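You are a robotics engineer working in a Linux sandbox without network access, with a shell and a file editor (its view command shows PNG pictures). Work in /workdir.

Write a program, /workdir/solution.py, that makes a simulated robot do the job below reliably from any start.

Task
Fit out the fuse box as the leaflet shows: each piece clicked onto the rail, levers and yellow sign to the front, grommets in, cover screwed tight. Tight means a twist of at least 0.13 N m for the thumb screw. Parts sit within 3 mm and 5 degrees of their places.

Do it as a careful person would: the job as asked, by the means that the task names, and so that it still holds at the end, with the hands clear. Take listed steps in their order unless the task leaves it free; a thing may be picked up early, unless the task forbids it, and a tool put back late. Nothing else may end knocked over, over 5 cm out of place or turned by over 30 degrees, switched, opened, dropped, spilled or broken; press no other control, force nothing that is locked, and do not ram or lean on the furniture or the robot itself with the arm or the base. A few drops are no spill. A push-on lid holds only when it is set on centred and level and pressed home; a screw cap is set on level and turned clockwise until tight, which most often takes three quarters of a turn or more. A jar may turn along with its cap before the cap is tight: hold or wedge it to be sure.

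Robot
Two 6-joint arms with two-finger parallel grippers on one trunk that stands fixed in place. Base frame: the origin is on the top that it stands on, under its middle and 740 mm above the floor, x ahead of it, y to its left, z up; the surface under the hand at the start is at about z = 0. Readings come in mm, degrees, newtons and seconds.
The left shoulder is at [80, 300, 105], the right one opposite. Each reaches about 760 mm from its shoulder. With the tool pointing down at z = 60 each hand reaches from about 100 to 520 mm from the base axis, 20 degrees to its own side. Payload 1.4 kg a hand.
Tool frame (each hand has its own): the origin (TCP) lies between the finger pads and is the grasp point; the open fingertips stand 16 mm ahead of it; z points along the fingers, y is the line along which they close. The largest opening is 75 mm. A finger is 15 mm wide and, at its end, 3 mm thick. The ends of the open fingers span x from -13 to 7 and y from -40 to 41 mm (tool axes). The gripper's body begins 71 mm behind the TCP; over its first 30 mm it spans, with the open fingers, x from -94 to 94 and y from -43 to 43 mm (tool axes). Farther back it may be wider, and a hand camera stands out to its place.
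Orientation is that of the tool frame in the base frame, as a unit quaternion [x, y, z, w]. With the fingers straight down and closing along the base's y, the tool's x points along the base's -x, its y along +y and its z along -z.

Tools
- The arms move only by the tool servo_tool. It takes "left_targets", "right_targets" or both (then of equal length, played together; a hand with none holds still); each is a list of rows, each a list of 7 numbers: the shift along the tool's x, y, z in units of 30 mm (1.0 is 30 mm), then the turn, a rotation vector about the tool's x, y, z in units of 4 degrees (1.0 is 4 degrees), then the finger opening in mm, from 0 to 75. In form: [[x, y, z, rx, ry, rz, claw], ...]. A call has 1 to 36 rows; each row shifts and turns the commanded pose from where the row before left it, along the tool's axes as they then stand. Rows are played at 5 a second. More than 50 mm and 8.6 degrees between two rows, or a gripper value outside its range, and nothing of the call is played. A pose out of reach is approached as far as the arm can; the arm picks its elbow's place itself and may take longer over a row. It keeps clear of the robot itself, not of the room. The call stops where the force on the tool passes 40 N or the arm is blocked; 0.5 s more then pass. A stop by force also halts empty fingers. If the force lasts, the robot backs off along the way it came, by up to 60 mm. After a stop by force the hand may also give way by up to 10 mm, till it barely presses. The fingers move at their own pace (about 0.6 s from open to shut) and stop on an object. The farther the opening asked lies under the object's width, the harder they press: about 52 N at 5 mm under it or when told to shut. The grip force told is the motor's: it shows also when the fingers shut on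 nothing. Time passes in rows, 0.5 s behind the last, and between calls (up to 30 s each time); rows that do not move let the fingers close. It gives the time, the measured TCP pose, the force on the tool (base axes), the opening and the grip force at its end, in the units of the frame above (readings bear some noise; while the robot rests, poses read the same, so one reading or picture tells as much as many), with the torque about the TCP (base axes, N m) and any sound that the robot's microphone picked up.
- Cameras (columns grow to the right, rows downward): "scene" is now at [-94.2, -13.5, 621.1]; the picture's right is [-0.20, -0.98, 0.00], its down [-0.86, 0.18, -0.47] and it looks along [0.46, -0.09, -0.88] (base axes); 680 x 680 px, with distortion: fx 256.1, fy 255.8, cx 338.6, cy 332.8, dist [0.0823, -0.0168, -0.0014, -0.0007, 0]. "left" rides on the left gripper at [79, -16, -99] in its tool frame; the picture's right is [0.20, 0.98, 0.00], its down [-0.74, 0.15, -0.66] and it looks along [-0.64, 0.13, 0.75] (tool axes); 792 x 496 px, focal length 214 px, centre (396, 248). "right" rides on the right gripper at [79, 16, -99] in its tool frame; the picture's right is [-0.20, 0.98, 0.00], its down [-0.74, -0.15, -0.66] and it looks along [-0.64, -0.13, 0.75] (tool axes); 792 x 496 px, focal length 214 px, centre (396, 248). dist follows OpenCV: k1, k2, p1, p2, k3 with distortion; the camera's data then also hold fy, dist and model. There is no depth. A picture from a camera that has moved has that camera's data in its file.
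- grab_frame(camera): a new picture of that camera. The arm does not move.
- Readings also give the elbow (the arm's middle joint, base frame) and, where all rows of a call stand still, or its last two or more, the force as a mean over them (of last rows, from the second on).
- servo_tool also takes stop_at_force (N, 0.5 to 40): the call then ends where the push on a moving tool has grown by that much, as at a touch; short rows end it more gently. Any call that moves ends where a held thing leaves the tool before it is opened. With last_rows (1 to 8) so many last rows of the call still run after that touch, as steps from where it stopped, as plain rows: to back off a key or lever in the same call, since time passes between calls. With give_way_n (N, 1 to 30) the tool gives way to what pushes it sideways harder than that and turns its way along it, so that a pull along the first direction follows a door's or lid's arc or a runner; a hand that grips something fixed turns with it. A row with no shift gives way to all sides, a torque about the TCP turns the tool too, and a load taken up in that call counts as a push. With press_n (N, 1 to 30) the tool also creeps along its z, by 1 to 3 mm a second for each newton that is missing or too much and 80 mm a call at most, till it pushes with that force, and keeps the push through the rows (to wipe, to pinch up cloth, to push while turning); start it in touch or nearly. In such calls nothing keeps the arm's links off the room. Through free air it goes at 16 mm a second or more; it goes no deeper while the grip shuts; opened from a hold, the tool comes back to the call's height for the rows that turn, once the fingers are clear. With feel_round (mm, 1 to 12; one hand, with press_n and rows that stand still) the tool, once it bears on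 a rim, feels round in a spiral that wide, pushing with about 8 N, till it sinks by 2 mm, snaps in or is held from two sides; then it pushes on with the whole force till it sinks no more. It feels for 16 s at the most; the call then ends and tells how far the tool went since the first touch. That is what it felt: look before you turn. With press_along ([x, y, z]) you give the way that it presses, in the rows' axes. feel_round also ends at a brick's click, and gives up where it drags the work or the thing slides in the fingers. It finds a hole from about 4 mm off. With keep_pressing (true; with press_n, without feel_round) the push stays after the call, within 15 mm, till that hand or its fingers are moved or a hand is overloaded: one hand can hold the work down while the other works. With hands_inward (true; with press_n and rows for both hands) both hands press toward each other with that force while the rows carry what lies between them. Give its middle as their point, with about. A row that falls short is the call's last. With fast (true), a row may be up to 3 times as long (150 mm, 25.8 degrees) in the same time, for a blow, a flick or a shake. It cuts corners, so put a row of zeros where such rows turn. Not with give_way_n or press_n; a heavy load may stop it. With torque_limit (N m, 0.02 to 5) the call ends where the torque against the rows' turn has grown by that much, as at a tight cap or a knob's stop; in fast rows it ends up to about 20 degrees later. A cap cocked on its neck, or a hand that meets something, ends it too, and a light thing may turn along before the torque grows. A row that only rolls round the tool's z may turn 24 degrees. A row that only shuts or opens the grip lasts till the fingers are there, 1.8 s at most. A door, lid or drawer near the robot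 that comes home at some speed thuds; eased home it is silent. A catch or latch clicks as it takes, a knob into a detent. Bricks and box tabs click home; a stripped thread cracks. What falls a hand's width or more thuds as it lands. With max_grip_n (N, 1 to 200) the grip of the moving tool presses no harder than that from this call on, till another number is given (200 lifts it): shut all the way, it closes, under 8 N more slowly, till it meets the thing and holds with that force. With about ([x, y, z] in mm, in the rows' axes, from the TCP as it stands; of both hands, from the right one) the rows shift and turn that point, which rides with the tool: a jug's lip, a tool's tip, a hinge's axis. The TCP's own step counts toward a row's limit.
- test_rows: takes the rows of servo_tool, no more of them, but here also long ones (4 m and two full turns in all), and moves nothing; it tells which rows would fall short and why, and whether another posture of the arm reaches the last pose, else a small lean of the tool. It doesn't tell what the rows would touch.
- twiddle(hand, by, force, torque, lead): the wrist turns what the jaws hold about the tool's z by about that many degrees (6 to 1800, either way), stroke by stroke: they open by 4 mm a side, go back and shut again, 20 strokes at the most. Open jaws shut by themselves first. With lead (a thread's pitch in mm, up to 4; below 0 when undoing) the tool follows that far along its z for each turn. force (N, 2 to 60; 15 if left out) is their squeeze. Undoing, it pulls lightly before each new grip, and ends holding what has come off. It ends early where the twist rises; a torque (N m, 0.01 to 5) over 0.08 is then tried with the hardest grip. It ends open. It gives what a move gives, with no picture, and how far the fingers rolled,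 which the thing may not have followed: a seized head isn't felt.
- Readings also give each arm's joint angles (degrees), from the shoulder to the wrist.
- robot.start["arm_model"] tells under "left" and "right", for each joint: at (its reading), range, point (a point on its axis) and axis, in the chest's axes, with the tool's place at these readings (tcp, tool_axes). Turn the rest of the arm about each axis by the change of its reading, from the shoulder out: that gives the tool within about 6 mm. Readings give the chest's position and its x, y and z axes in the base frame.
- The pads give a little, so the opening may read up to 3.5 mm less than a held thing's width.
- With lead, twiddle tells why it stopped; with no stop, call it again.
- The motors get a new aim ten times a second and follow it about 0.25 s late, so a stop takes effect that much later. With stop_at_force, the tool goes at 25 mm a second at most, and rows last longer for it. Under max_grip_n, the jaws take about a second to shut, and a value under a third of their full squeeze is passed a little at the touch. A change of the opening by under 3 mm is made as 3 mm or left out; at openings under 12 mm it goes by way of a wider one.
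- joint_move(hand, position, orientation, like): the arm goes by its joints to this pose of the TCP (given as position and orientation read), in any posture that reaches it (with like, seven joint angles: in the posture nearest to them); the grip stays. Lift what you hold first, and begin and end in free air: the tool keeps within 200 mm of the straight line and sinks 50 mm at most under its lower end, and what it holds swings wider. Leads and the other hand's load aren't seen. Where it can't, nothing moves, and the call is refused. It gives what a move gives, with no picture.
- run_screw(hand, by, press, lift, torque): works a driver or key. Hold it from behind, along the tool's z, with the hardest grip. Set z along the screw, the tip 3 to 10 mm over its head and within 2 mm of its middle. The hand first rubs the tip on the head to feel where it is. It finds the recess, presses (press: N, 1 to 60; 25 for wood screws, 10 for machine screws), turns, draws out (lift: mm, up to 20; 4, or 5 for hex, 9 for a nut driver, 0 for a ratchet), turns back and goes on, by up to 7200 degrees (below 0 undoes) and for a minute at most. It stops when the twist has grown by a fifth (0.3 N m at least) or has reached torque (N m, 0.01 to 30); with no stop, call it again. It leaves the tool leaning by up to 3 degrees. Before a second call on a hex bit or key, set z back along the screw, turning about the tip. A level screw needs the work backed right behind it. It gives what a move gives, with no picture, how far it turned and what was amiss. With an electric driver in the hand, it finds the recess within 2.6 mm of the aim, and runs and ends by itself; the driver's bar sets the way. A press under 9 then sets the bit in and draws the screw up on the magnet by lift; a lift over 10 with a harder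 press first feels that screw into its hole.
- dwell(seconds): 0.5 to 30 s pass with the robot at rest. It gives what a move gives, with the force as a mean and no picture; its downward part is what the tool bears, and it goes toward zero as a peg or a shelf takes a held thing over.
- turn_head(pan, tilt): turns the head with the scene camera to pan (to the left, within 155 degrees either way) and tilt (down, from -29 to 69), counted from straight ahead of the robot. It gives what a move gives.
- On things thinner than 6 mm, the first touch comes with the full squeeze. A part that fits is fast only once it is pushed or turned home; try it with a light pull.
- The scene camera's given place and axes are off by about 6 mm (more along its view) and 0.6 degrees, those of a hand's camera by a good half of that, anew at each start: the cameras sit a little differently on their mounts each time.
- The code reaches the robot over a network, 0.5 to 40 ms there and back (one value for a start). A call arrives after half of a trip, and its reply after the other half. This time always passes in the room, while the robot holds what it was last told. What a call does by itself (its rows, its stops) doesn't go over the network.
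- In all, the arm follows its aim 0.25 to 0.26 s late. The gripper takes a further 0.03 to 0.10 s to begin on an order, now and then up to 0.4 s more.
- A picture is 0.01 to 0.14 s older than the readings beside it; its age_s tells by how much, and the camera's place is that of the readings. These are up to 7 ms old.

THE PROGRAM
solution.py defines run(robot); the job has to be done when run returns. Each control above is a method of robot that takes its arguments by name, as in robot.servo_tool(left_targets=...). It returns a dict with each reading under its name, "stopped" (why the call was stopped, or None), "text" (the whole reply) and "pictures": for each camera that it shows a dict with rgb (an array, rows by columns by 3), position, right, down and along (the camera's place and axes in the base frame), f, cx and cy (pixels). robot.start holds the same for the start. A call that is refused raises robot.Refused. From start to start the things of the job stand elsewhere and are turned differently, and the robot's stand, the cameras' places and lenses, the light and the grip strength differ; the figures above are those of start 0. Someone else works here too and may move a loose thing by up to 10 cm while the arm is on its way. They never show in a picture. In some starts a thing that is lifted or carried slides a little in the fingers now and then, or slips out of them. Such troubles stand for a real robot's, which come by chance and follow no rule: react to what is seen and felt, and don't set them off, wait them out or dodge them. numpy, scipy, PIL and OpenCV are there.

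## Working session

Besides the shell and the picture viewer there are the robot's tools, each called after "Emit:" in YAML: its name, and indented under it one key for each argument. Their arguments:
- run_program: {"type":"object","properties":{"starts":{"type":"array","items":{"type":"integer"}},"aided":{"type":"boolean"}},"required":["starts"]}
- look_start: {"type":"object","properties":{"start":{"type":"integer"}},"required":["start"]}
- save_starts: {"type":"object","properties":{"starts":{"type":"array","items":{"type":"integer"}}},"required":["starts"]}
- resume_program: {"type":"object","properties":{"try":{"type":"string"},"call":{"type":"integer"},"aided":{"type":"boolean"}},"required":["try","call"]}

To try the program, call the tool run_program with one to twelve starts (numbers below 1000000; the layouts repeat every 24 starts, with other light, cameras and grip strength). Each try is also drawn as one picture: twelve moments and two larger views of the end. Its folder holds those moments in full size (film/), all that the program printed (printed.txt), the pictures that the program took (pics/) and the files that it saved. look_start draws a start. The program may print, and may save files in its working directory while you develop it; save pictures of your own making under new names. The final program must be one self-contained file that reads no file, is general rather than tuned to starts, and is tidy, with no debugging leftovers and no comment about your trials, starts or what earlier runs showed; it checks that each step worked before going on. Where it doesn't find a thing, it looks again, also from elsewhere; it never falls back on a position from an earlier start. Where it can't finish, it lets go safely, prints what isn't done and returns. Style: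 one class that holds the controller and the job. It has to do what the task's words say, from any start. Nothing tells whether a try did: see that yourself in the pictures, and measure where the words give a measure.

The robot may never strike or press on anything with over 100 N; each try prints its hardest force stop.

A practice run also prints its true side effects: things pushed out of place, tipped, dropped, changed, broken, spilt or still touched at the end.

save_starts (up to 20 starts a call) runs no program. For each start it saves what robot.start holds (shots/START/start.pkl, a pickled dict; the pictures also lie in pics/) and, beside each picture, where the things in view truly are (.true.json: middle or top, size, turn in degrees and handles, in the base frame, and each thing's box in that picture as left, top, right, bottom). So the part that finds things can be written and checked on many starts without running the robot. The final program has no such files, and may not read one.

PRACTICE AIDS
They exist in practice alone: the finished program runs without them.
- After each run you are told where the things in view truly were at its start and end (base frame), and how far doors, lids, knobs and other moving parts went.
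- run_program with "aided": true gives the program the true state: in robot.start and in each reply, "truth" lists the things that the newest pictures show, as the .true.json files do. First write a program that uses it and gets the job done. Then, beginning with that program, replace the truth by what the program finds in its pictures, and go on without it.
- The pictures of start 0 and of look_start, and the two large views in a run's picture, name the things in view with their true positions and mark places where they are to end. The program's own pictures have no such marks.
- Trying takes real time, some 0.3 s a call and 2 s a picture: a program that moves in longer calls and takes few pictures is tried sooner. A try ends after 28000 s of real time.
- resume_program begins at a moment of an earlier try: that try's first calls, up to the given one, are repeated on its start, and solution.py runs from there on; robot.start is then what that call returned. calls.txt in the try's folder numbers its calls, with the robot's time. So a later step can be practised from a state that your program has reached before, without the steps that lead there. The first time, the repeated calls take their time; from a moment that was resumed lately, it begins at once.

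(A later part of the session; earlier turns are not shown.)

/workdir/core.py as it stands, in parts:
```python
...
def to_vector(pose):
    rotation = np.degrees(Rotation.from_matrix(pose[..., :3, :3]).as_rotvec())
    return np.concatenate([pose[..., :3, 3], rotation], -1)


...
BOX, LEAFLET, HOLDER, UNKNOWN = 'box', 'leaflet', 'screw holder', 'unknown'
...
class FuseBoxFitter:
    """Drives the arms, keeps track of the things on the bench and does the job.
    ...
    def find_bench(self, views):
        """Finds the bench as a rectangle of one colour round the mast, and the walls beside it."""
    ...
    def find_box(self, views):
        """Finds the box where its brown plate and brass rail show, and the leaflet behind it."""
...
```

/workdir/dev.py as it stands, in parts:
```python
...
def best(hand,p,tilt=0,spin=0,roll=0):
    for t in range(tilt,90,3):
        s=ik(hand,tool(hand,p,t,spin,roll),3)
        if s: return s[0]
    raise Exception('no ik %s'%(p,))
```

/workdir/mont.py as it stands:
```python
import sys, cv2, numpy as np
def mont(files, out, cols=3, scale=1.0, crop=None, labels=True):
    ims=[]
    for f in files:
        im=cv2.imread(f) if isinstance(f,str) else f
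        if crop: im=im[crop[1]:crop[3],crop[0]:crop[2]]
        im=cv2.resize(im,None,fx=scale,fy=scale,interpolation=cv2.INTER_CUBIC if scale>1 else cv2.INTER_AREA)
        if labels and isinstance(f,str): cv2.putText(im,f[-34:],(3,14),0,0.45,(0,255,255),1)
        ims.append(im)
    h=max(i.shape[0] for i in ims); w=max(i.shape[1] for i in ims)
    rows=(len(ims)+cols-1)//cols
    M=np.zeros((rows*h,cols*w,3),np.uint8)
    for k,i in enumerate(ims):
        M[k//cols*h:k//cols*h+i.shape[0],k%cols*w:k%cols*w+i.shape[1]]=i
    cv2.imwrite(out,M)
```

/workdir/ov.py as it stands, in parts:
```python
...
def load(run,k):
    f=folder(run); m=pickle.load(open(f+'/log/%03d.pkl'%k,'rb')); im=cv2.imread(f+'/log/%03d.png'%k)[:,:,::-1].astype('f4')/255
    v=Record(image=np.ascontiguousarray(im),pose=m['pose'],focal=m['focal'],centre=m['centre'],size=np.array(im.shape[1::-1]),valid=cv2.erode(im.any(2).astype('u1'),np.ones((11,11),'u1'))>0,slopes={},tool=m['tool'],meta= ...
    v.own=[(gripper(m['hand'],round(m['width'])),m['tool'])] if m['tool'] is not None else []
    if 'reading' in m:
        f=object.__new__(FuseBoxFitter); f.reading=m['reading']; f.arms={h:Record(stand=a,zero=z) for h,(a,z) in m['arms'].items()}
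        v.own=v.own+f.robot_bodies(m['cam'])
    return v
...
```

```bash
cd /workdir; grep -n "CHECKPOINT s1 " -A40 runs/041_start21/log.txt | cut -c1-210 | head -50; echo =====; grep -B7 -A4 "isolator slipped" runs/041_start18/log.txt | cut -c1-210; cat ov.py
```

```text
135:189 t435 CHECKPOINT s1 call 189
136-189 t435 plan red isolator left cost 30.1 lean -130 w 45 [ 59.8 536.   17.7] ypr[167.  90.] 2.2s
137-193 t444 #41 see red isolator True 0.97 moved [-1.7 -0.1  0.5 -0.2 -0.   0. ] facing 0.6 TRUE [348.0, 818.0, 18.0] y68 t90 err [-2.  -4.6 -2. ]
138-   [202] STOP stopped in row 14 (left hand): the held thing left the tool; the commanded pose is now the measured one
139-Trying again: the red isolator slipped out.
140-202 t456 RECOVER red isolator held False w 0.0 tool [125.9 717.4 108.4]
141-203 t456   truth [([182.0, 760.0, 18.0], 123.0, 90)]
142-209 t463 #43 see green lighting trip True 0.77 moved [-0.1  0.6  0.1  0.   0.2 -0.3] facing 9.7 TRUE [103.0, 729.0, 9.0] y-51 t90 err [ 0.1 -6.2 -0.1]
143-209 t463 #43 see orange cooker trip True 0.77 moved [ 1.4 -2.4  2.1 -0.1 -0.4  0.2] facing 8.3 TRUE [152.0, 862.0, 9.0] y-52 t90 err [ 0.3 -6.  -0. ]
144-209 t463 #43 id [187.1 722.6] 145 -> red isolator | red  0.95/315/0.91/1.0 thum 0.42/65/0.20/0.5
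145-209 t463 plan red isolator left cost 28.6 lean -105 w 45 [273.1 686.2  17.7] ypr[171.4  90. ] 2.4s
146-213 t472 #44 see red isolator True 0.91 moved [-1.5 -0.6  0.2 -0.3 -0.1 -0. ] facing 1.7 TRUE [182.0, 760.0, 18.0] y123 t90 err [ 0.  -5.6 -1.9]
147-213 t472 #44 see green lighting trip True 0.80 moved [-1.4  0.1 -0.2 -0.2  0.1  0.1] facing 16.1 TRUE [103.0, 729.0, 9.0] y-51 t90 err [-0.3 -6.1 -1.5]
148-224 t486 #45 grip 0.77 n190 [ 0.3  0.2 -1.3 -0.   0.3  0.6] w 44.4
149-232 t496 #46 see red isolator True 0.89 moved [-0.   0.7  0.4 -0.2 -0.4 -0.3] facing 2.1 TRUE [237.0, 699.0, 18.0] y172 t90 err [-0.5 -7.  -1.5]
150-232 t496 plan red isolator left cost 15.9 lean -50 w 45 [250.2 693.4   0. ] ypr[174.2   0.    0. ] 1.7s
151-236 t507 #47 see red isolator True 0.87 moved [-1.2  1.   0.2 -0.  -0.2  0. ] facing 14.4 TRUE [237.0, 699.0, 18.0] y172 t90 err [-0.5 -6.  -1.6]
152-   [244] STOP stopped in row 14 (left hand): the held thing left the tool; the commanded pose is now the measured one
153-Trying again: the red isolator slipped out.
154-244 t518 RECOVER red isolator held False w 0.0 tool [229.7 656.2 106.9]
155-245 t518   truth [([294.0, 682.0, 28.0], 40.0, 71)]
156-252 t526 #49 see green lighting trip False 0.13 moved [ 0. -0. -0. -0.  0.  0.] facing 10.2 TRUE [368.0, 695.0, 9.0] y-121 t90 err [-26.5 -17.3   0.7]
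157-252 t526 #49 see green lighting trip True 0.76 moved [ 2.   0.2  0.7  0.1 -0.5 -0.2] facing 21.6 TRUE [103.0, 729.0, 9.0] y-51 t90 err [ 0.  -6.7  0.3]
158-252 t526 #49 see blanking piece True 0.93 moved [ 1.2  1.2 -1.1 -0.3  0.3 -0.5] facing 0.0 TRUE [500.0, 706.0, 9.0] y100 t90 err [-0.3 -6.1 -0.5]
159-252 t526 #49 id [341.1 667.5] 186 -> green lighting trip | gree 0.72/231/0.73/0.8 thum 0.45/71/0.48/0.3
160-252 t526 #49 id [302.2 646.4] 121 -> None | 
161-252 t526 #49 id [250.3 688. ] 85 -> None | 
162-252 t526 #49 id [283.4 734.3] 73 -> None | 
163-255 t546 #50 see blue heater trip True 0.74 moved [-0.7  0.6 -4.5 -6.9 -0.1 -0.4] facing 2.7 TRUE [278.0, 588.0, 9.0] y37 t90 err [-2.  -4.8 -0.7]
164-255 t546 #50 see purple ring trip True 0.82 moved [-1.1  2.1 -0.  -0.1  0.6 -0.4] facing 12.9 TRUE [140.0, 568.0, 9.0] y-120 t90 err [-1.6 -5.2 -0.4]
165-255 t546 #50 see orange cooker trip True 0.74 moved [ 0.8  0.4  0.5  0.2 -0.2 -0.3] facing 10.1 TRUE [152.0, 862.0, 9.0] y-52 t90 err [ 0.3 -6.6  0.7]
166-255 t546 #50 id [307.3 664.5] 342 -> None | 
167-255 t546 #50 id [274.4 715.9] 173 -> None | thum 0.52/71/0.08/0.7
168-255 t546 #50 id [258.8 644.5] 96 -> None | oran 0.41/136/0.76/0.9
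169-255 t546 #50 id [221.9 695.6] 42 -> None | 
170-255 t546 #50 id [144.1 478.7] 24 -> None | 
171-255 t546 #50 id [196.9 866.5] 12 -> None | red  0.52/197/0.62/0.4 thum 0.44/71/-0.07/0.3
172-258 t577 #51 see yellow trip switch True 0.84 moved [-0.1  2.5 -1.   0.   0.3 -0.1] facing 4.1 TRUE [402.0, 538.0, 18.0] y-94 t90 err [-1.7 -5.2 -0.4]
173-258 t577 #51 see green lighting trip True 0.51 moved [-0.9  1.6 -1.6  0.4  0.3 -0. ] facing 4.7 TRUE [368.0, 695.0, 9.0] y-121 t90 err [-2.1 -5.7 -0.8]
174-258 t577 #51 id [264.7 680. ] 154 -> None | cabl 0.49/94/0.40/0.5 cabl 0.41/91/0.33/0.5
175-258 t577 #51 id [310.8 636.8] 107 -> None | 
=====
125 t256 press [-1.5 -1.3  1.8 -0.2  0.3 -0. ] lag [-10.7  20.1 -34.6] F [0.3, 0.5, 16.4] w 13.2
126 t258 press [-6.3 -0.   3.4 -0.1  1.6 -0. ] lag [-19.8  41.4 -60.7] F [0.5, -2.2, 26.6] w 13.2
127 t259 relaxed [-0.1 -0.7  0.4  0.1 -0.1 -0. ] lag [-0.9  0.2 -0.4] F [2.6, 1.3, 0.9] w 13.2
129 t262 CHECKPOINT s1 call 129
129 t262 plan red isolator left cost 31.6 lean -54 w 44.0 [ 43.9 679.9  17.7] ypr[-165.1   90. ] 6.1s
133 t270 #27 see red isolator True 0.96 moved [ 0.2 -1.2  2.4  0.2 -0.  -0. ] facing 6.2 TRUE [409.0, 826.0, 18.0] y125 t90 err [ 6.3  1.3 -0.1]
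   [141] STOP stopped in row 9 (left hand): the held thing left the tool; the commanded pose is now the measured one
Trying again: the red isolator slipped out.
141 t280 RECOVER red isolator held False w 0.0 tool [261.5 796.  103.2]
142 t280   truth [([334.0, 828.0, 18.0], 121.0, 90)]
148 t288 #29 see blanking piece True 0.90 moved [ 0.1  1.4 -0.6  0.5  0.5  0.6] facing 0.0 TRUE [197.0, 751.0, 31.0] y-75 t0 err [ 6.9  1.8 -0.5]
148 t288 #29 see purple ring trip True 0.89 moved [-1.   0.6 -1.  -0.2  0.4  0.1] facing 7.0 TRUE [154.0, 828.0, 9.0] y-97 t90 err [7.7 1.7 0.1]
"""overlay viewer: ov.py RUN[:start] k,k,k [crop|auto] """
import sys,pickle,glob
from core import *
from mont import mont
def folder(run):
    a=str(run).split(':'); return glob.glob('/workdir/runs/%03d_*%s'%(int(a[0]),'start'+a[1] if len(a)>1 else ''))[0]
def load(run,k):
    f=folder(run); m=pickle.load(open(f+'/log/%03d.pkl'%k,'rb')); im=cv2.imread(f+'/log/%03d.png'%k)[:,:,::-1].astype('f4')/255
    v=Record(image=np.ascontiguousarray(im),pose=m['pose'],focal=m['focal'],centre=m['centre'],size=np.array(im.shape[1::-1]),valid=cv2.erode(im.any(2).astype('u1'),np.ones((11,11),'u1'))>0,slopes={},tool=m['tool'],meta=m,k=k)
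    v.own=[(gripper(m['hand'],round(m['width'])),m['tool'])] if m['tool'] is not None else []
    if 'reading' in m:
        f=object.__new__(FuseBoxFitter); f.reading=m['reading']; f.arms={h:Record(stand=a,zero=z) for h,(a,z) in m['arms'].items()}
        v.own=v.own+f.robot_bodies(m['cam'])
    return v
def bodies(v,skip=None):
    T=list(v.meta['things'])
    if skip is not None:
        c=[i for i,t in enumerate(T) if t[0]==skip[0]]
        if c: T.pop(min(c,key=lambda i:norm(T[i][1][:3,3]-skip[1][:3,3])))
    return v.own+[(model(k).shape,p) for k,p,_ in T]
def draw(v,fits=None,crop=None,size=(860,540),gamma=.75,label=''):
    fits=v.meta['fits'] if fits is None else fits; P=[]
    for k,p in fits:
        e=outline(v,model(k).shape,p,bodies(v,(k,p)))
        if len(e.points):
            o,w=probe(v,e,2); P.append((e.pixels,(w>.3)&(abs(o)<.8),k))
    if crop=='auto' and P:
        u=min(P,key=lambda p:model(p[2]).shape.radius)[0]; c=(u.min(0)+u.max(0))/2; h=np.maximum((u.max(0)-u.min(0))/2+25,(64,40)); crop=(*np.maximum(c-h,0).astype(int),*np.minimum(c+h,v.size).astype(int))
    elif crop in(None,'auto'): crop=(0,0,*v.size)
    x0,y0,x1,y1=crop; s=min(size[0]/(x1-x0),size[1]/(y1-y0))
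    z=(np.clip(cv2.resize(v.image[y0:y1,x0:x1,::-1],None,fx=s,fy=s,interpolation=cv2.INTER_CUBIC),0,1)**gamma*255).astype('u1')
    for u,g,_ in P:
        for p,ok in zip(u,g): cv2.circle(z,tuple((((p-(x0,y0)+.5)*s-.5)*16).astype(int).tolist()),14,(0,255,0) if ok else (0,0,255),-1,cv2.LINE_AA,4)
    cv2.putText(z,'%d %s'%(v.k,label),(3,16),0,.6,(0,255,255),2); return z
if __name__=='__main__':
    ks=[int(k) for k in sys.argv[2].split(',')]; crop=sys.argv[3] if len(sys.argv)>3 else None
    if crop and ',' in crop: crop=tuple(map(int,crop.split(',')))
    cols=2 if len(ks)<5 else 3
    mont([draw(load(sys.argv[1],k),crop=crop,size=(800,500) if cols==2 else (560,350),fits=[] if len(sys.argv)>4 else None) for k in ks],'v/a.png',min(cols,len(ks)))
```

```bash
cd /workdir; sed -n 1,49p src/2_shapes.py; sed -n 94,150p src/2_shapes.py
```

```text
# ---------------------------------------------------------------- shapes

WHITE, BENCH, DARK, BLACK = (.85, .85, .82), (.38, .38, .39), (.2, .2, .2), (.12, .12, .12)
METAL = (.7, .68, .64)
CAPS = {'red isolator': (.69, .29, .25), 'yellow trip switch': (.85, .74, .25),
        'orange cooker trip': (.81, .55, .3), 'purple ring trip': (.51, .37, .57),
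        'blue heater trip': (.3, .42, .6), 'black shed trip': (.22, .21, .2),
        'green lighting trip': (.35, .56, .32), 'blanking piece': (.55, .55, .53)}
WIDE = ('red isolator', 'yellow trip switch')
GROMMET, COVER, SCREW = 'cable grommet', 'cover', 'thumb screw'
BOX, LEAFLET, HOLDER, UNKNOWN = 'box', 'leaflet', 'screw holder', 'unknown'
RIM, RAIL_TOP, POST_X, NOTCH_X, WALL_Y = 70.2, 23.5, 132.0, 60.0, 73.5
PLATE, SHOULDER, NOSE, FOOT, NOTCH_Z = 4.0, 44.0, 62.0, 19.6, 43.0
SHANK, NECK, HEAD = 11.5, 19.0, 31.0
BOTH = (-1, 1)
STANDS = shift((-27, 27), 0, 3)     # of the screws in their holder


def disc(x, y, radius, heights, sides=16):
    angles = np.arange(sides) * 2 * np.pi / sides
    return np.array([(x + radius * np.cos(a), y + radius * np.sin(a), z) for a in angles for z in heights])


def decal(xs, ys, z):
    return grid(xs, ys, (z, z + .05))


def solid(parts, step=3.0):
    """A shape made of convex parts (corners, colour), with points all along its edges."""
    planes, starts, points, along = [], [], [], []
    for corners, _ in parts:
        hull = ConvexHull(corners)
        faces = hull.equations
        starts.append(sum(map(len, planes)))
        planes.append(faces[np.unique(faces.round(4) + 0.0, axis=0, return_index=True)[1]])
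        for face, side in zip(*np.nonzero(hull.neighbors > np.arange(len(faces))[:, None])):
            a, b = corners[np.delete(hull.simplices[face], side)]
            length = norm(b - a)
            if faces[face, :3] @ faces[hull.neighbors[face, side], :3] < .999 and length > .9:
                count = max(1, round(length / step))
                points.append(a + (b - a) * (np.arange(count)[:, None] + .5) / count)
                along += [(b - a) / length] * count
    points, corners = np.vstack(points), np.vstack([part[0] for part in parts])
    keep = np.unique((points * 2 + .123).round(), axis=0, return_index=True)[1]
    middle = (corners.min(0) + corners.max(0)) / 2
    return Record(parts=[part[0] for part in parts], colours=np.array([part[1] for part in parts]),
                  planes=np.vstack(planes), starts=np.array(starts), corners=corners, middle=middle,
                  radius=norm(corners - middle, axis=1).max(), points=points[keep],
                  along=np.array(along)[keep], shiny=np.array([part[1] is METAL for part in parts]))


def half_width(kind):
    return 17.7 if kind in WIDE else 8.7


def piece_parts(kind):
    """The first part is the coloured cap; the lever is towards -y."""
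    half = half_width(kind)
    xs = (-half, half)
    parts = [(grid(xs, (-22.5, 22.5), (52, NOSE)), CAPS[kind]), (grid(xs, (-40.5, 40.5), (4, SHOULDER)), WHITE),
             (grid(xs, (-22.5, 22.5), (SHOULDER - 1, 52)), WHITE)]
    for s in BOTH:
        foot = ((40.5, 0), (40.5, 5), (17.9, 5), (17.9, 1.5), (19.4, 0))
        parts.append((np.array([(x, s * y, z) for x in xs for y, z in foot]), WHITE))
    if kind != 'blanking piece':
        parts += [(grid((4.2 - half, half - 4.2), (-15.7, -9.2), (NOSE, 69.7)),
                   WHITE if kind == 'black shed trip' else BLACK),
                  (decal((2.8 - half, half - 2.8), (-17, 2), NOSE), BLACK)]
        parts += [(disc(x, 32 * s, 4.2, (SHOULDER, SHOULDER + .05), 10), DARK)
                  for s in BOTH for x in ((-9, 9) if kind in WIDE else (0,))]
    return parts


def box_parts():
    height = (12, RIM)
    parts = [(grid((-165, 165), (-85, 85), (0, 12.4)), (.36, .22, .15)),
             (grid((-149, 149), (-74, 74), (12, 15.2)), (.68, .68, .66)),
             (grid((-150, 150), (-75, -72), height), WHITE), (grid((-150, 150), (72, 75), (12, 46.2)), WHITE),
             (grid((-47.2, 47.2), (72, 75), (44, RIM)), WHITE),
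             (grid((-109, 109), (-17.5, 17.5), (RAIL_TOP - 2, RAIL_TOP)), (.52, .49, .34))]
    for s in BOTH:
        parts += [(grid((150 * s, 147 * s), (-75, 75), height), WHITE),
                  (grid((72.8 * s, 150 * s), (72, 75), (44, RIM)), WHITE),
                  (disc(POST_X * s, 0, 7.2, height), WHITE), (disc(POST_X * s, 0, 2.5, (RIM, RIM + .05), 10), BLACK),
                  (grid((100 * s, 106.5 * s), (-20, 20), (RAIL_TOP - 1, 35.2)), (.5, .5, .52))]
    return parts + [(decal((18 * k - 6, 18 * k + 6), (-2.5, 2.5), RAIL_TOP), (.36, .35, .31)) for k in range(-5, 6)]


def cover_parts():
    parts = [(decal((-125, -55), (-66, -38), PLATE), (.9, .8, .2))]
    for s in BOTH:
        for xs, ys in (((-150, 150), (23.5 * s, 75 * s)), ((100 * s, 150 * s), (-24, 24))):
            parts += [(grid(xs, ys, (0, PLATE - .1)), (.6, .6, .6)), (grid(xs, ys, (PLATE - .1, PLATE)), WHITE)]
        parts += [(grid((-34, 34), (46 * s, 58 * s), (PLATE, 20)), WHITE),
                  (disc(POST_X * s, 0, 3.2, (PLATE, PLATE + .05), 10), DARK)]
    return parts


def grommet_parts():
    """Two flanges with rounded corners and edges, and the groove between them."""
    def rim(radius, ys):
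        return np.vstack([disc(x, z, radius, ys, 8) for x, z in grid((-13.8, 13.8), (3, 23.8))])[:, (X, Z, Y)]

    rubber = (.18, .18, .18)
    return ([(np.vstack([rim(3, (2.6 * s, 5.85 * s)), rim(2.3, (1.9 * s, 6.55 * s))]), rubber) for s in BOTH]
            + [(grid((-12.5, 12.5), (-3, 3), (3, 26.2)), (.06, .06, .06)), (decal((-12.4, 12.4), (-2, 2), 26.2), rubber)])
```

```bash
cd /workdir; python ov.py 41:21 49,50,51,52 "" nofit 2>&1 | tail -2; python ov.py 41:21 49,50,51,52 0,0,792,496 nofit; cp v/a.png v/b.png; python ov.py 41:8 95,96,100,101 auto; cp v/a.png v/c.png;  python ov.py 41:23 1,2,3,4,5,6 0,0,680,680 nofit
```

```text
    ^^^^^^^^^^^
ValueError: not enough values to unpack (expected 4, got 0)
```

View /workdir/v/b.png

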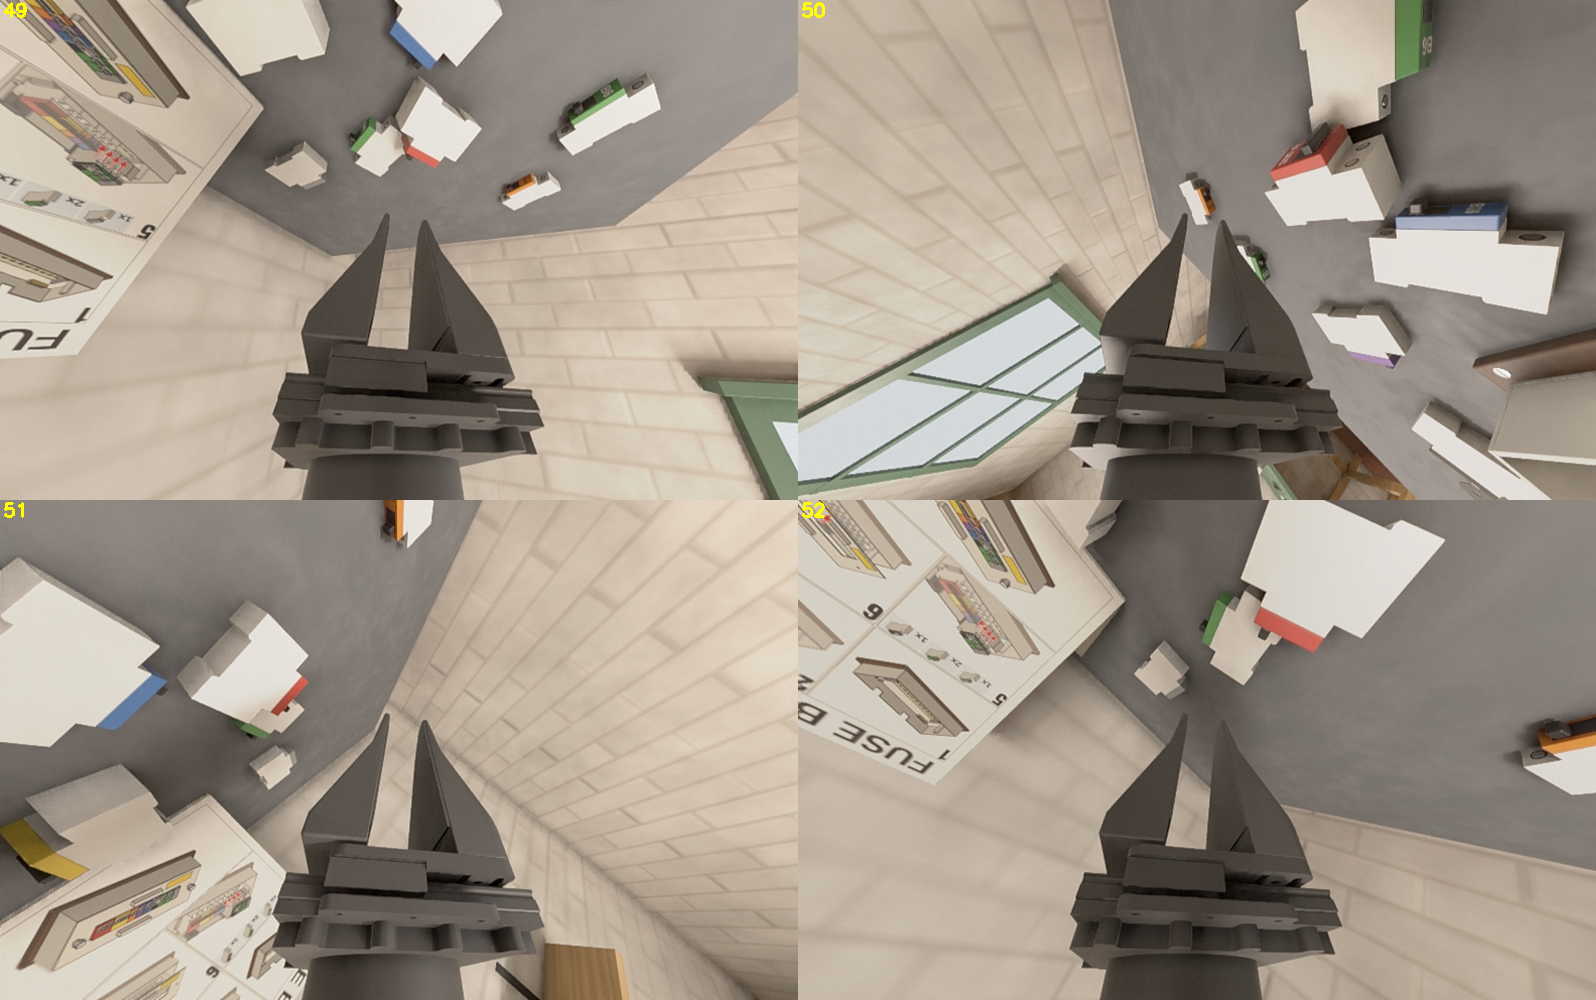

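View /workdir/v/c.png

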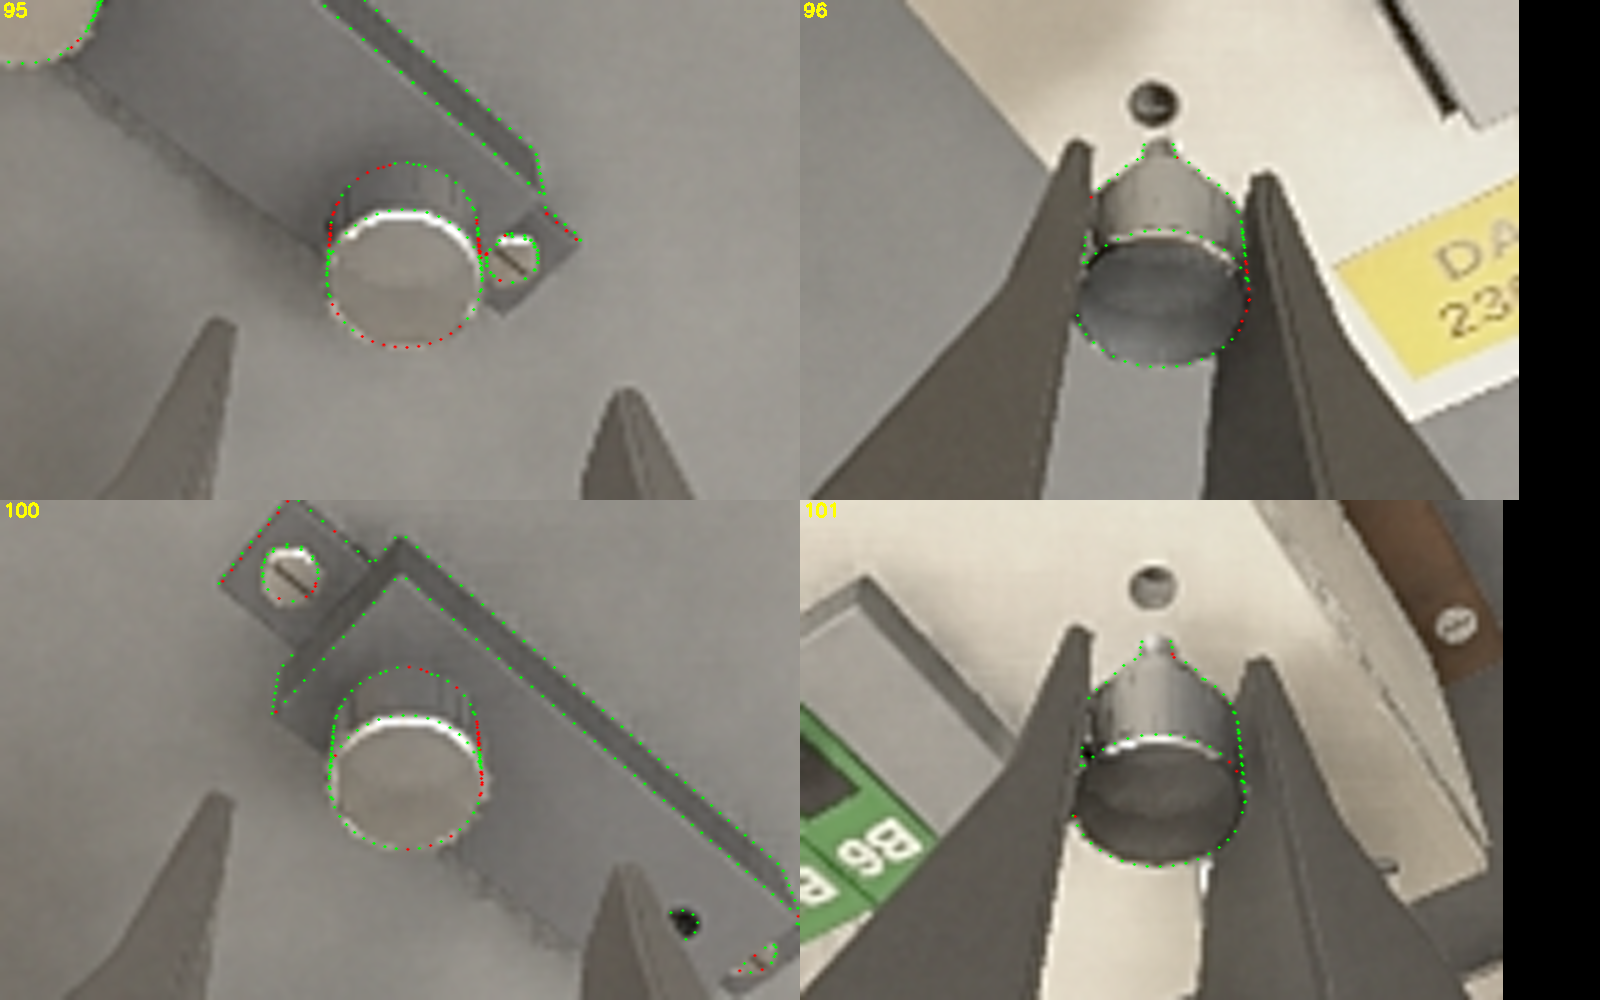

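View /workdir/v/a.png

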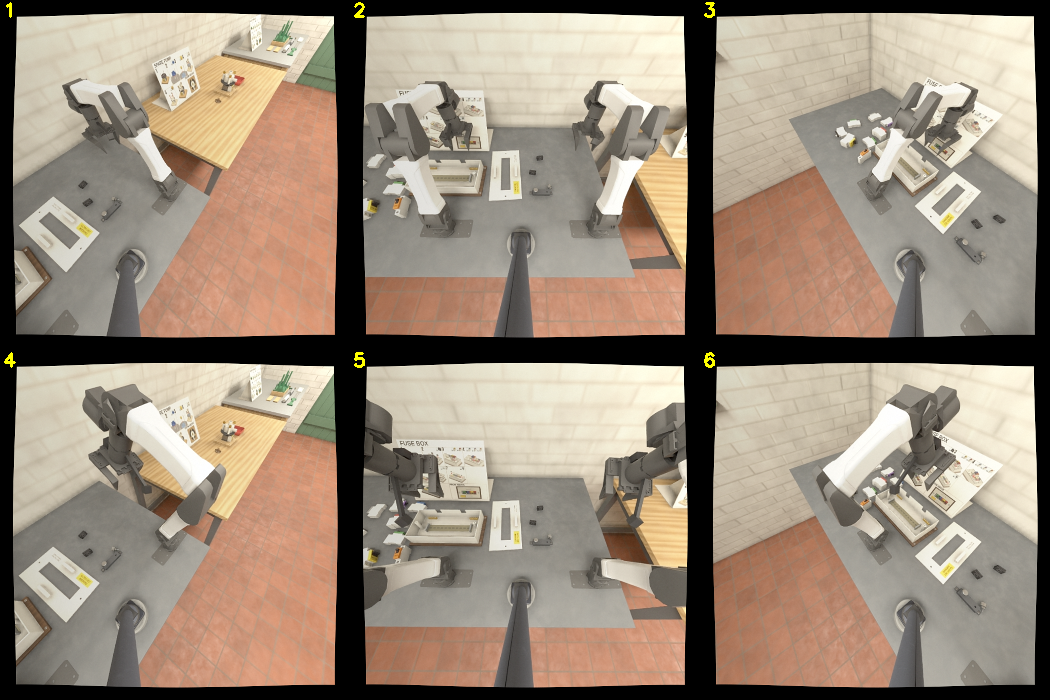

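```bash
cd /workdir; cat off.py; cat > t_box.py <<'E'
import sys
from ov import *
np.set_printoptions(precision=1,suppress=True,linewidth=200)
def make(run):
    V=[load(run,k) for k in range(1,7)]
    s=object.__new__(FuseBoxFitter); s.things=[]; s.walls=[]; s.held=None; s.count=0
    return s,V
if __name__=='__main__':
  for run in sys.argv[1:]:
    s,V=make(run); s.find_bench(V); print(run,'bench',to_vector(s.bench.pose)[5].round(),s.bench.reach,len(s.walls),end=' ')
    fl=s.find_large
    def f(views,kind,places,yaws):
        r=fl(views,kind,places,yaws); print('|',kind,len(places),'%.2f/%d'%(r.support,r.count),to_vector(r.pose)[[0,1,5]],end=' '); 
        if kind==BOX: print(np.array(places)[:,:2].round().tolist(),end=' ')
        return r
    s.find_large=f
    try: s.find_box(V)
    except RuntimeError as e: print(e,end='')
    print()
E
python t_box.py 41:23 41:22
```

```text
from harness import *
from ov import folder,load,draw,bodies
from mont import mont
def offline(run,state=None,k=None):
    f=folder(run); S=sorted(glob.glob(f+'/state_*.pkl'),key=os.path.getmtime)
    s=object.__new__(FuseBoxFitter); s.mishaps=[]; s.__dict__.update(pickle.load(open(f+'/state_%s.pkl'%state if state else S[-1],'rb')))
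    k=k or s.k; m=pickle.load(open(f+'/log/%03d.pkl'%k,'rb')); s.reading=m['reading']
    for t in s.things:
        if t.kind!=UNKNOWN: t.shape=model(t.kind).shape
    return s
def why(s,thing,pose=None):
    s.chart(thing); G=model(thing.kind).grasps
    for p in symmetries(thing.kind,levelled(thing.kind,thing.pose if pose is None else pose))[:2]:
      for g in G:
        t=p@g.pose
        if t[2,2]>-.3: continue
        q,sl=s.inverse(t); qb,sb=s.inverse(t@shift(z=-24))
        if sl>-3: print('  w%d lean %4d down %.2f slack %.1f back %.1f room %.1f %.1f'%(g.width,g.lean,t[2,2],sl,sb,*s.clearance(np.array([q,qb]),round(g.width)+9)),q.round())
def why2(s,thing,top=6):
    s.chart(thing); G=model(thing.kind).grasps; R=[]
    for p in symmetries(thing.kind,levelled(thing.kind,thing.pose))[:2]:
      for g in G:
        t=p@g.pose; q,sl=s.inverse(t); sb=s.inverse(t@shift(z=-24))[1]
        if t[2,2]>-.3: continue
        skin=gripper(s.hand,round(g.width)+9).skin; P=carry(t,skin); give=np.where(skin[:,2]>-14,2.5,0); a=np.minimum(s.gaps(P)+give,P[:,2]+2*give); k=a.argmin()
        room=s.clearance(q[None],round(g.width)+9)[0] if sl>0 else a[k]
        R.append((min(room-4.5,min(sl,sb+1)-3.5),'  w%d/%d lean %4d slack %.1f %.1f room %.1f hand %.1f at tool %s world %s'%(g.width,round(g.width)+9,g.lean,sl,sb,room,a[k],skin[k].round(),P[k].round())))
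    for _,l in sorted(R,reverse=True)[:top]: print(l)
41:23 bench 0.0 [730 210 100 395] 2 | box 1 0.19/201 [335.2  94.8   3.8] [[246.0, 34.0]] the box is not to be seen
41:22 bench 0.0 [ 705 1105  100  400] 1 | box 3 0.71/568 [286.3 355.3  89.6] [[270.0, 237.0], [246.0, 428.0], [171.0, 0.0]] | leaflet 2 0.75/164 [574.8 395.3 -89.6] 
```

```bash
cd /workdir; sed -n 70,315p src/3_vision.py
```

```text
            hit.colour[k] = np.where(shape.shiny[part, None], np.interp(mirrored[:, 2:], *MIRRORED),
                                     shape.colours[part] * (.72 + .28 * np.clip(normal[:, 2:], -.5, 1)))
    return hit


def outline(view, shape, pose, others, every=1):
    """The points of a shape's edges that should show, with the contrast across them.

    Off the bench there is no telling what a shiny part mirrors, and so which side of its edges is brighter.
    """
    eye = view.pose[:3, 3]
    points = carry(pose, shape.points)
    pixels = project(view, points)
    k = np.nonzero((pixels > 3).all(1) & (pixels < view.size - 4).all(1)
                   & ((points - eye) @ view.pose[:3, 2] > 15))[0][::every]
    points, pixels, along = points[k], pixels[k], shape.along[k] @ pose[:3, :3].T
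    sight = unit(points - eye)
    across = np.cross(sight, along)
    aside = unit(across) * .2 / view.focal[0]
    hit = cast([(shape, pose)] + others, eye, np.vstack([sight - aside, sight + aside]))
    own, contrast = (hit.body == 0).reshape(2, -1), hit.colour[len(k):] - hit.colour[:len(k)]
    shiny = (own & shape.shiny[hit.part * (hit.body == 0)].reshape(2, -1)).any(0)
    sharp = ((hit.normal[len(k):] * hit.normal[:len(k)]).sum(1) < .5) | ~own.all(0)
    contrast[shiny & ~sharp] = 0
    shiny &= sharp & ((pose[Z, 3] > 25) | (norm(contrast, axis=1) < .3))
    contrast[shiny] = .15
    shows = ((hit.depth.reshape(2, -1).max(0) > norm(points - eye, axis=1) - 1.5) & (norm(across, axis=1) > .25)
             & own.any(0) & (norm(contrast, axis=1) > .14))
    normals = unit(project(view, points + along * .1) - pixels)[:, ::-1] * (-1, 1)
    normals *= np.sign(((project(view, points + across * .1) - pixels) * normals).sum(1))[:, None]
    return Record(points=shape.points[k][shows], pixels=pixels[shows], normals=normals[shows],
                  contrast=contrast[shows], shiny=shiny[shows])


def probe(view, edges, reach):
    """How far along its normal each edge lies in the picture, and how clear it is."""
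    steps = np.arange(-reach - 1.5, reach + 1.51, .5)
    line = edges.pixels[:, None] + steps[:, None] * edges.normals[:, None]
    along = edges.normals[:, None, ::-1] * (-1, 1)
    profile = sum(cv2.remap(view.image, (line + a * along).astype('f4'), None, cv2.INTER_CUBIC,
                            borderMode=cv2.BORDER_REPLICATE) for a in (-1, 0, 1)) / 3
    profile = (profile * unit(edges.contrast)[:, None]).sum(2)
    slope = (profile[:, 4:] + profile[:, 3:-1] - profile[:, 1:-3] - profile[:, :-4]) / 2
    slope[edges.shiny] = abs(slope[edges.shiny])
    before, here, after, steps = slope[:, :-2], slope[:, 1:-1], slope[:, 2:], steps[3:-3]
    merit = np.minimum(here / norm(edges.contrast, axis=1)[:, None], .5) * np.exp(-.8 * (steps / reach) ** 2)
    merit[(here < before) | (here <= after)] = -1
    best = np.arange(len(merit)), merit.argmax(1)
    offset = steps[best[1]] + .25 * (before - after)[best] / np.minimum((before + after - 2 * here)[best], -1e-6)
    clear = np.where(merit[best] > 0, np.clip((here[best] - .025) / .08, 0, 1), 0)
    return np.where(clear > 0, offset, 0), clear


def slopes(view, blur):
    """Gradients of the picture's log colours, scaled to the height of a step."""
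    if blur not in view.slopes:
        smooth = cv2.GaussianBlur(np.log(view.image + .06), (0, 0), blur)
        view.slopes[blur] = [cv2.Sobel(smooth, -1, *way) * np.hypot(blur, 1) * .31 for way in ((1, 0), (0, 1))]
    return view.slopes[blur]


def sweep(view, shape, pose, others, axes, reach, coarse=2.0):
    """The shift within the xy plane of axes that lays the outline best on the picture's edges."""
    distance = max((carry(pose, shape.middle) - view.pose[:3, 3]) @ view.pose[:3, 2], 60)
    scale = view.focal[0] / distance
    step = max(coarse / scale, reach / 14)
    edges = outline(view, shape, pose, others, max(1, len(shape.points) // 330))
    if len(edges.points) < 8:
        return 0.0, pose
    span = np.arange(-(reach // step), reach // step + .5) * step
    offsets = grid(span, span) @ axes[:3, :2].T
    pixels = project(view, carry(pose, edges.points).astype('f4') + offsets[:, None].astype('f4'))
    by_x, by_y = ((sample(slope, pixels) * unit(edges.contrast).astype('f4')).sum(2) / 1.73
                  for slope in slopes(view, min((1, 1.5, 2.2, 3.2, 4.5), key=lambda b: abs(b - .55 * step * scale))))
    nx, ny = edges.normals.T.astype('f4')
    rise = by_x * nx + by_y * ny
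    match = np.clip((np.where(edges.shiny, abs(rise), rise) - .5 * abs(by_y * nx - by_x * ny)) / .3, -.3, 1)
    merit = match.sum(1) / (len(nx) + 6) * (1 - .1 * (offsets ** 2).sum(1) / max(reach, 1) ** 2)
    return merit.max(), shift(*offsets[merit.argmax()]) @ pose


def fit(view, shape, prior, others, spread, axes=np.eye(4), start=None, reaches=(5, 3, 2, 2)):
    """The pose that lays a shape's edges on the picture's.

    spread tells how far it may be from the prior, along and about the given axes. The
    result's support is the share of the edges that were found where they should be.
    """
    pivot = shift(*shape.middle)
    pivot[:3, :3] = prior[:3, :3].T @ axes[:3, :3]
    back, belief = inv(pivot), np.diag(np.asarray(spread, float) ** -2)
    pose = prior if start is None else start
    for reach in reaches:
        edges = outline(view, shape, pose, others)
        if len(edges.points) < 8:
            return Record(pose=pose, support=0.0, count=0, information=belief, pivot=pivot)
        offset, clear = probe(view, edges, reach)
        goal = (edges.pixels * edges.normals).sum(1) + offset
        for _ in range(3):
            nudged = pose @ pivot @ from_vector(np.eye(7, 6, -1) * .02) @ back
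            places = (project(view, carry(nudged, edges.points)) * edges.normals).sum(2)
            slope, miss = (places[1:] - places[0]) / .02, goal - places[0]
            weighted = slope * clear / (1 + (4 * miss / reach) ** 2) ** 2 / (reach / 2) ** 2
            information = weighted @ slope.T + belief
            pull = weighted @ miss - belief @ to_vector(back @ inv(prior) @ pose @ pivot)
            pose = pose @ pivot @ from_vector(np.linalg.solve(information, pull)) @ back
    found = clear * (abs(miss) < .8)
    return Record(pose=pose, support=found.mean(), count=found.sum(), information=information, pivot=pivot)


def track(view, shape, prior, others, spread, axes=np.eye(4)):
    """Like fit, but first searches as far as spread allows in the xy plane of the axes."""
    middle, frame = carry(prior, shape.middle), axes.copy()
    frame[:3, 3] = middle
    step = np.degrees(4 / shape.radius)
    count = min(int(2 * spread[5] / step), 6)
    trials = sorted((sweep(view, shape, frame @ turn(Z, k * step) @ inv(frame) @ prior, others, axes,
                           2 * max(spread[:2])) for k in range(-count, count + 1)), key=lambda trial: -trial[0])
    starts = [prior] + [pose for _, pose in trials[:2]]
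    if abs(unit(middle - view.pose[:3, 3]) @ axes[:3, Z]) < .75:
        starts.append(sweep(view, shape, prior, others, view.pose, 2 * max(spread[:2]))[1])
    return max((fit(view, shape, prior, others, spread, axes, start) for start in starts),
               key=lambda result: result.count * result.support)


def patch(view, shape, pose, border=0):
    """Pixels that cover a shape in the picture."""
    corners = project(view, carry(pose, shape.corners))
    low, high = np.clip([corners.min(0) - border, corners.max(0) + border], 0, view.size - 1)
    step = max(1.0, (high - low).max() / 110)
    return grid(np.arange(low[0], high[0] + .1, step), np.arange(low[1], high[1] + .1, step))


def log_colours(view, pixels):
    return np.log(sample(view.image, pixels[None])[0] + .03)


def difference(view, shape, first, second, others):
    """Evidence, from the colours alone, that a shape has the first pose rather than the second."""
    pixels = patch(view, shape, first)
    a, b = (cast([(shape, pose)] + others, view.pose[:3, 3], rays(view, pixels)) for pose in (first, second))
    change = np.log(a.colour / b.colour)
    both = (norm(change, axis=1) > .5) & (a.body <= 0) & (b.body <= 0)
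    if both.sum() < 6:
        return 0.0
    seen, change = log_colours(view, pixels[both]), change[both]
    change -= change.mean(0)
    return float(((seen - seen.mean(0)) * change).sum() / max((change ** 2).sum(), 1e-6) * np.sqrt(both.sum()))


def likeness(view, shape, pose, others):
    """The correlation of a shape's colours, and the bench's round it, with the picture."""
    pixels = patch(view, shape, pose, 5)
    hit = cast([(shape, pose)] + others, view.pose[:3, 3], rays(view, pixels))
    close = cast([(shape, pose)], view.pose[:3, 3], rays(view, pixels), 6).body == 0
    use = close & (hit.body <= 0)
    if (hit.body == 0).sum() < 20:
        return 0.0
    seen, drawn = (colours - colours.mean(0) for colours in (log_colours(view, pixels[use]), np.log(hit.colour[use])))
    return float((seen * drawn).sum() / max(norm(seen) * norm(drawn), 1e-6))


def cap_kind(view, kind, pose, others):
    """The piece, as wide as this kind, whose cap has the colour that the picture shows; None if it is hidden."""
    shape = model(kind).shape
    pixels = patch(view, shape, pose)
    hit = cast([(shape, pose)] + others, view.pose[:3, 3], rays(view, pixels))
    kinds = [other for other in CAPS if half_width(other) == half_width(kind)]
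    tints = np.log((np.array([CAPS[other] for other in kinds]) + .03) / (np.array(WHITE) + .03))
    strengths, costs = np.arange(.6, 1.6, .05)[:, None, None], []
    for face in abs(hit.normal @ pose[:3, :3]).T > .9:
        cap, body = (pixels[face & (hit.body == 0) & np.isin(hit.part, parts)] for parts in ((0,), (1, 2)))
        count = min(len(cap), len(body))
        if count >= 12:
            miss = np.median(log_colours(view, cap), 0) - np.median(log_colours(view, body), 0) - strengths * tints
            miss -= .7 * miss.mean(2, keepdims=True)
            costs.append(count * (norm(miss, axis=2) + .1 * np.maximum(.9 - strengths[..., 0], 0)).min(0))
    return kinds[np.argmin(sum(costs))] if costs else None


def search(view, shape, rest, places, yaws, reach, others):
    """The best fit of a shape that rests on the bench near one of some places.

    A small shape has few edges, so more starts are tried and its colours count too.
    """
    small, rest = shape.radius < 25, shift(*-carry(rest, shape.middle)[:2]) @ rest
    poses = [shift(*place) @ turn(Z, yaw) @ rest for place in places for yaw in yaws]
    trials = [sweep(view, shape, pose, others, np.eye(4), reach, 1.3 if small else 2) for pose in poses]
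    starts = [pose for _, pose in sorted(trials, key=lambda trial: -trial[0])[:7 if small else 3]]
    if shape.shiny.all():
        starts[4:] = glints(view, shape, poses, others, reach)[:4]
    fits = [fit(view, shape, pose, others, LOOSELY, reaches=(4 if small else 7, 4, 3, 2, 2)) for pose in starts]
    return max(fits, key=lambda found: found.support + likeness(view, shape, found.pose, others) if small
               else found.count * found.support)


def glints(view, shape, poses, others, reach):
    """Poses on the bench, each shifted to where a shiny shape looks most like the picture; the best come first."""
    middle = carry(poses[0], shape.middle)
    centre, depth = project(view, middle), max((middle - view.pose[:3, 3]) @ view.pose[:3, 2], 60)
    scale = np.hypot(view.focal[0], norm(centre - view.centre)) / depth
    step = max(1.0, scale * max(shape.radius + 3, reach / 2) / 24)
    half, border = (int(length * scale / step) + 2 for length in (shape.radius + 3, reach))
    steps = step * np.arange(-half - border, half + border + 1)
    pixels = centre + grid(steps, steps)
    sight = rays(view, pixels)
    seen, free = log_colours(view, pixels).mean(1), cast(others, view.pose[:3, 3], sight, 1.5).body < 0
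    seen = np.clip(seen - np.median(seen[free] if free.any() else seen), -.15, .7) * free
    seen, sight = (array.reshape(len(steps), len(steps), -1) for array in (seen.astype('f4'), sight))
    sight, trials = sight[border:-border, border:-border].reshape(-1, 3), []
    for pose in poses:
        drawn = np.log(cast([(shape, pose)], view.pose[:3, 3], sight).colour.mean(1), dtype='f4')
        drawn = cv2.GaussianBlur(drawn.reshape(2 * half + 1, -1), (0, 0), .8)
        _, alike, _, place = cv2.minMaxLoc(cv2.matchTemplate(seen, drawn, cv2.TM_CCOEFF_NORMED))
        found, = on_level(view, centre + step * (np.array([place[::-1]]) - border), middle[Z])
        trials.append((alike, shift(*found - middle) @ pose))
    return [pose for _, pose in sorted(trials, key=lambda trial: -trial[0])]


def in_sight(view, points, bodies, margin=0.0):
    """Which points are in the picture and not hidden by the bodies."""
    eye, pixels = view.pose[:3, 3], project(view, points)
    seen = (pixels > 4).all(1) & (pixels < view.size - 5).all(1) & ((points - eye) @ view.pose[:3, 2] > 15)
    if seen.any():
        seen[seen] = view.valid[tuple(pixels[seen].astype(int).T[::-1])]
        seen[seen] = cast(bodies, eye, unit(points[seen] - eye), margin).depth > norm(points[seen] - eye, axis=1) - 1
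    return seen


def colours_at(view, points):
    pixels = project(view, points).astype(int)
    return np.log(view.image[pixels[:, 1], pixels[:, 0]] + .02)


def on_level(view, pixels, height):
    """Where the rays through pixels come down to a height."""
    eye, directions = view.pose[:3, 3], rays(view, pixels)
    return eye + directions * ((eye[2] - height) / np.maximum(-directions[:, 2], 1e-3))[:, None]


def strays(view, bodies, margin):
    """The pixels beside sharp edges that belong to none of the bodies."""
    fine, coarse = (cv2.GaussianBlur(np.log(view.image + .06), (0, 0), blur) for blur in (.8, 1.8))
    pixels = 2.0 * np.argwhere(((((fine - coarse) ** 2).mean(2) > .05 ** 2) & view.valid)[::2, ::2])[:, ::-1]
    return pixels[cast(bodies, view.pose[:3, 3], rays(view, pixels), margin).body < 0]
```

```bash
cd /workdir; cat > t_bench2.py <<'E'
import sys,glob,os,re
from t_box import *
runs={}
for f in sorted(glob.glob('runs/0*_start*')):
    if os.path.exists(f+'/log/006.pkl'):
        m=pickle.load(open(f+'/log/006.pkl','rb'))
        if m['cam']=='scene' and 'reading' in m: runs[int(f.split('start')[1])]='%d:%s'%(int(f[5:8]),f.split('start')[1])
import core
for n,run in sorted(runs.items()):
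    s,V=make(run); R=[]
    sa=FuseBoxFitter.step_across
    s.step_across=lambda v,p: (R.append((p.mean(0),sa(v,p))),R[-1][1])[1]
    r0=core.rectangle; best=[]
    def rect(*a):
        r=r0(*a); best.append((r.votes,r.reach.copy())); return r
    core.rectangle=rect; s.find_bench(V); core.rectangle=r0
    print(run,round(to_vector(s.bench.pose)[5]),max(best,key=lambda b:b[0])[1],'->',s.bench.reach,'walls',[w.mean(0)[:2].round(-1).tolist() for w in s.walls])
E
python t_bench2.py; sed -n 95,112p src/1_geometry.py
```

```text
23:0 45 [ 570  360  250 1140] -> [ 560  360  250 1160] walls [[820.0, 270.0], [-290.0, 510.0]]
41:1 1 [1020 1100  100  410] -> [ 710 1105   90  400] walls [[910.0, 360.0]]
38:2 1 [ 920 1100   90  410] -> [ 710 1105   90  400] walls [[910.0, 360.0]]
34:3 2 [ 960 1100  100  400] -> [ 715 1105  100  395] walls [[910.0, 380.0]]
35:4 1 [1020 1100   90  420] -> [ 715 1120   90  405] walls [[910.0, 360.0]]
38:5 0 [ 710  400  100 1100] -> [ 700  395   95 1095] walls [[900.0, -350.0], [300.0, 600.0]]
35:6 0 [1000 1090  100  390] -> [ 690 1090  100  390] walls [[900.0, 350.0]]
34:7 0 [1000 1100  100  410] -> [ 710 1100  100  400] walls [[920.0, 340.0]]
41:8 0 [ 720 1100  100  400] -> [ 710 1115   95  390] walls [[920.0, 350.0]]
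38:9 0 [1000 1100   90  410] -> [ 715 1095   95  405] walls [[920.0, 340.0]]
38:10 0 [ 650 1020  150  450] -> [ 640 1020  150  440] walls [[840.0, 280.0], [250.0, 1220.0]]
41:11 89 [1110  110  400 1010] -> [1120  105  390  715] walls [[930.0, 350.0]]
38:12 0 [ 660 1040  140  450] -> [ 655 1040  140  445] walls [[860.0, 300.0], [260.0, 1240.0]]
41:13 0 [1000 1100  100  400] -> [ 695 1090  100  395] walls [[900.0, 350.0]]
41:14 0 [ 830 1100  100  410] -> [ 700 1095   95  400] walls [[900.0, 340.0]]
35:15 0 [1000 1100  100  410] -> [ 710 1120  100  395] walls [[920.0, 340.0]]
41:16 1 [ 720 1110  100  400] -> [ 710 1110  100  400] walls [[910.0, 370.0]]
41:17 0 [ 670 1060  150  460] -> [ 665 1055  140  450] walls [[870.0, 300.0], [260.0, 1260.0]]
41:18 0 [ 810 1080  100  400] -> [ 685 1085  100  395] walls [[890.0, 340.0]]
39:19 0 [ 700 1090  100  400] -> [ 695 1090  100  400] walls [[900.0, 340.0]]
38:20 89 [1060  120  390 1010] -> [1065  110  385  690] walls [[470.0, 1260.0], [900.0, 320.0]]
41:21 0 [ 710 1100  100  410] -> [ 700 1095  105  410] walls [[900.0, 340.0]]
41:22 0 [ 710 1100  100  410] -> [ 705 1105  100  400] walls [[910.0, 340.0]]
41:23 0 [ 740 1100  110  400] -> [730 210 100 395] walls [[940.0, 350.0], [310.0, 410.0]]


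def rectangle(points, votes, angle):
    """The rectangle round the origin, turned by an angle, that holds most votes."""
    steps = np.arange(-1500, 1501, 10)
    total = np.histogram2d(*carry(turn(Z, -angle), points)[:, :2].T, [steps] * 2, weights=votes)[0]
    total, zero = np.pad(total.cumsum(0).cumsum(1), (1, 0)), len(steps) // 2
    ends = [[zero - 10, zero + 10], [zero - 10, zero + 10]]
    for axis in (X, Y) * 3:
        low, high = ends[1 - axis]
        strip = total.take(high, 1 - axis) - total.take(low, 1 - axis)
        ends[axis] = [zero - strip[zero::-1].argmin(), zero + strip[zero:].argmax()]
    (left, right), (front, back) = steps[ends]
    return Record(pose=turn(Z, angle), reach=np.array([right, back, -left, -front]), votes=np.ptp(strip[ends[Y]]))


# ---------------------------------------------------------------- the arms
```

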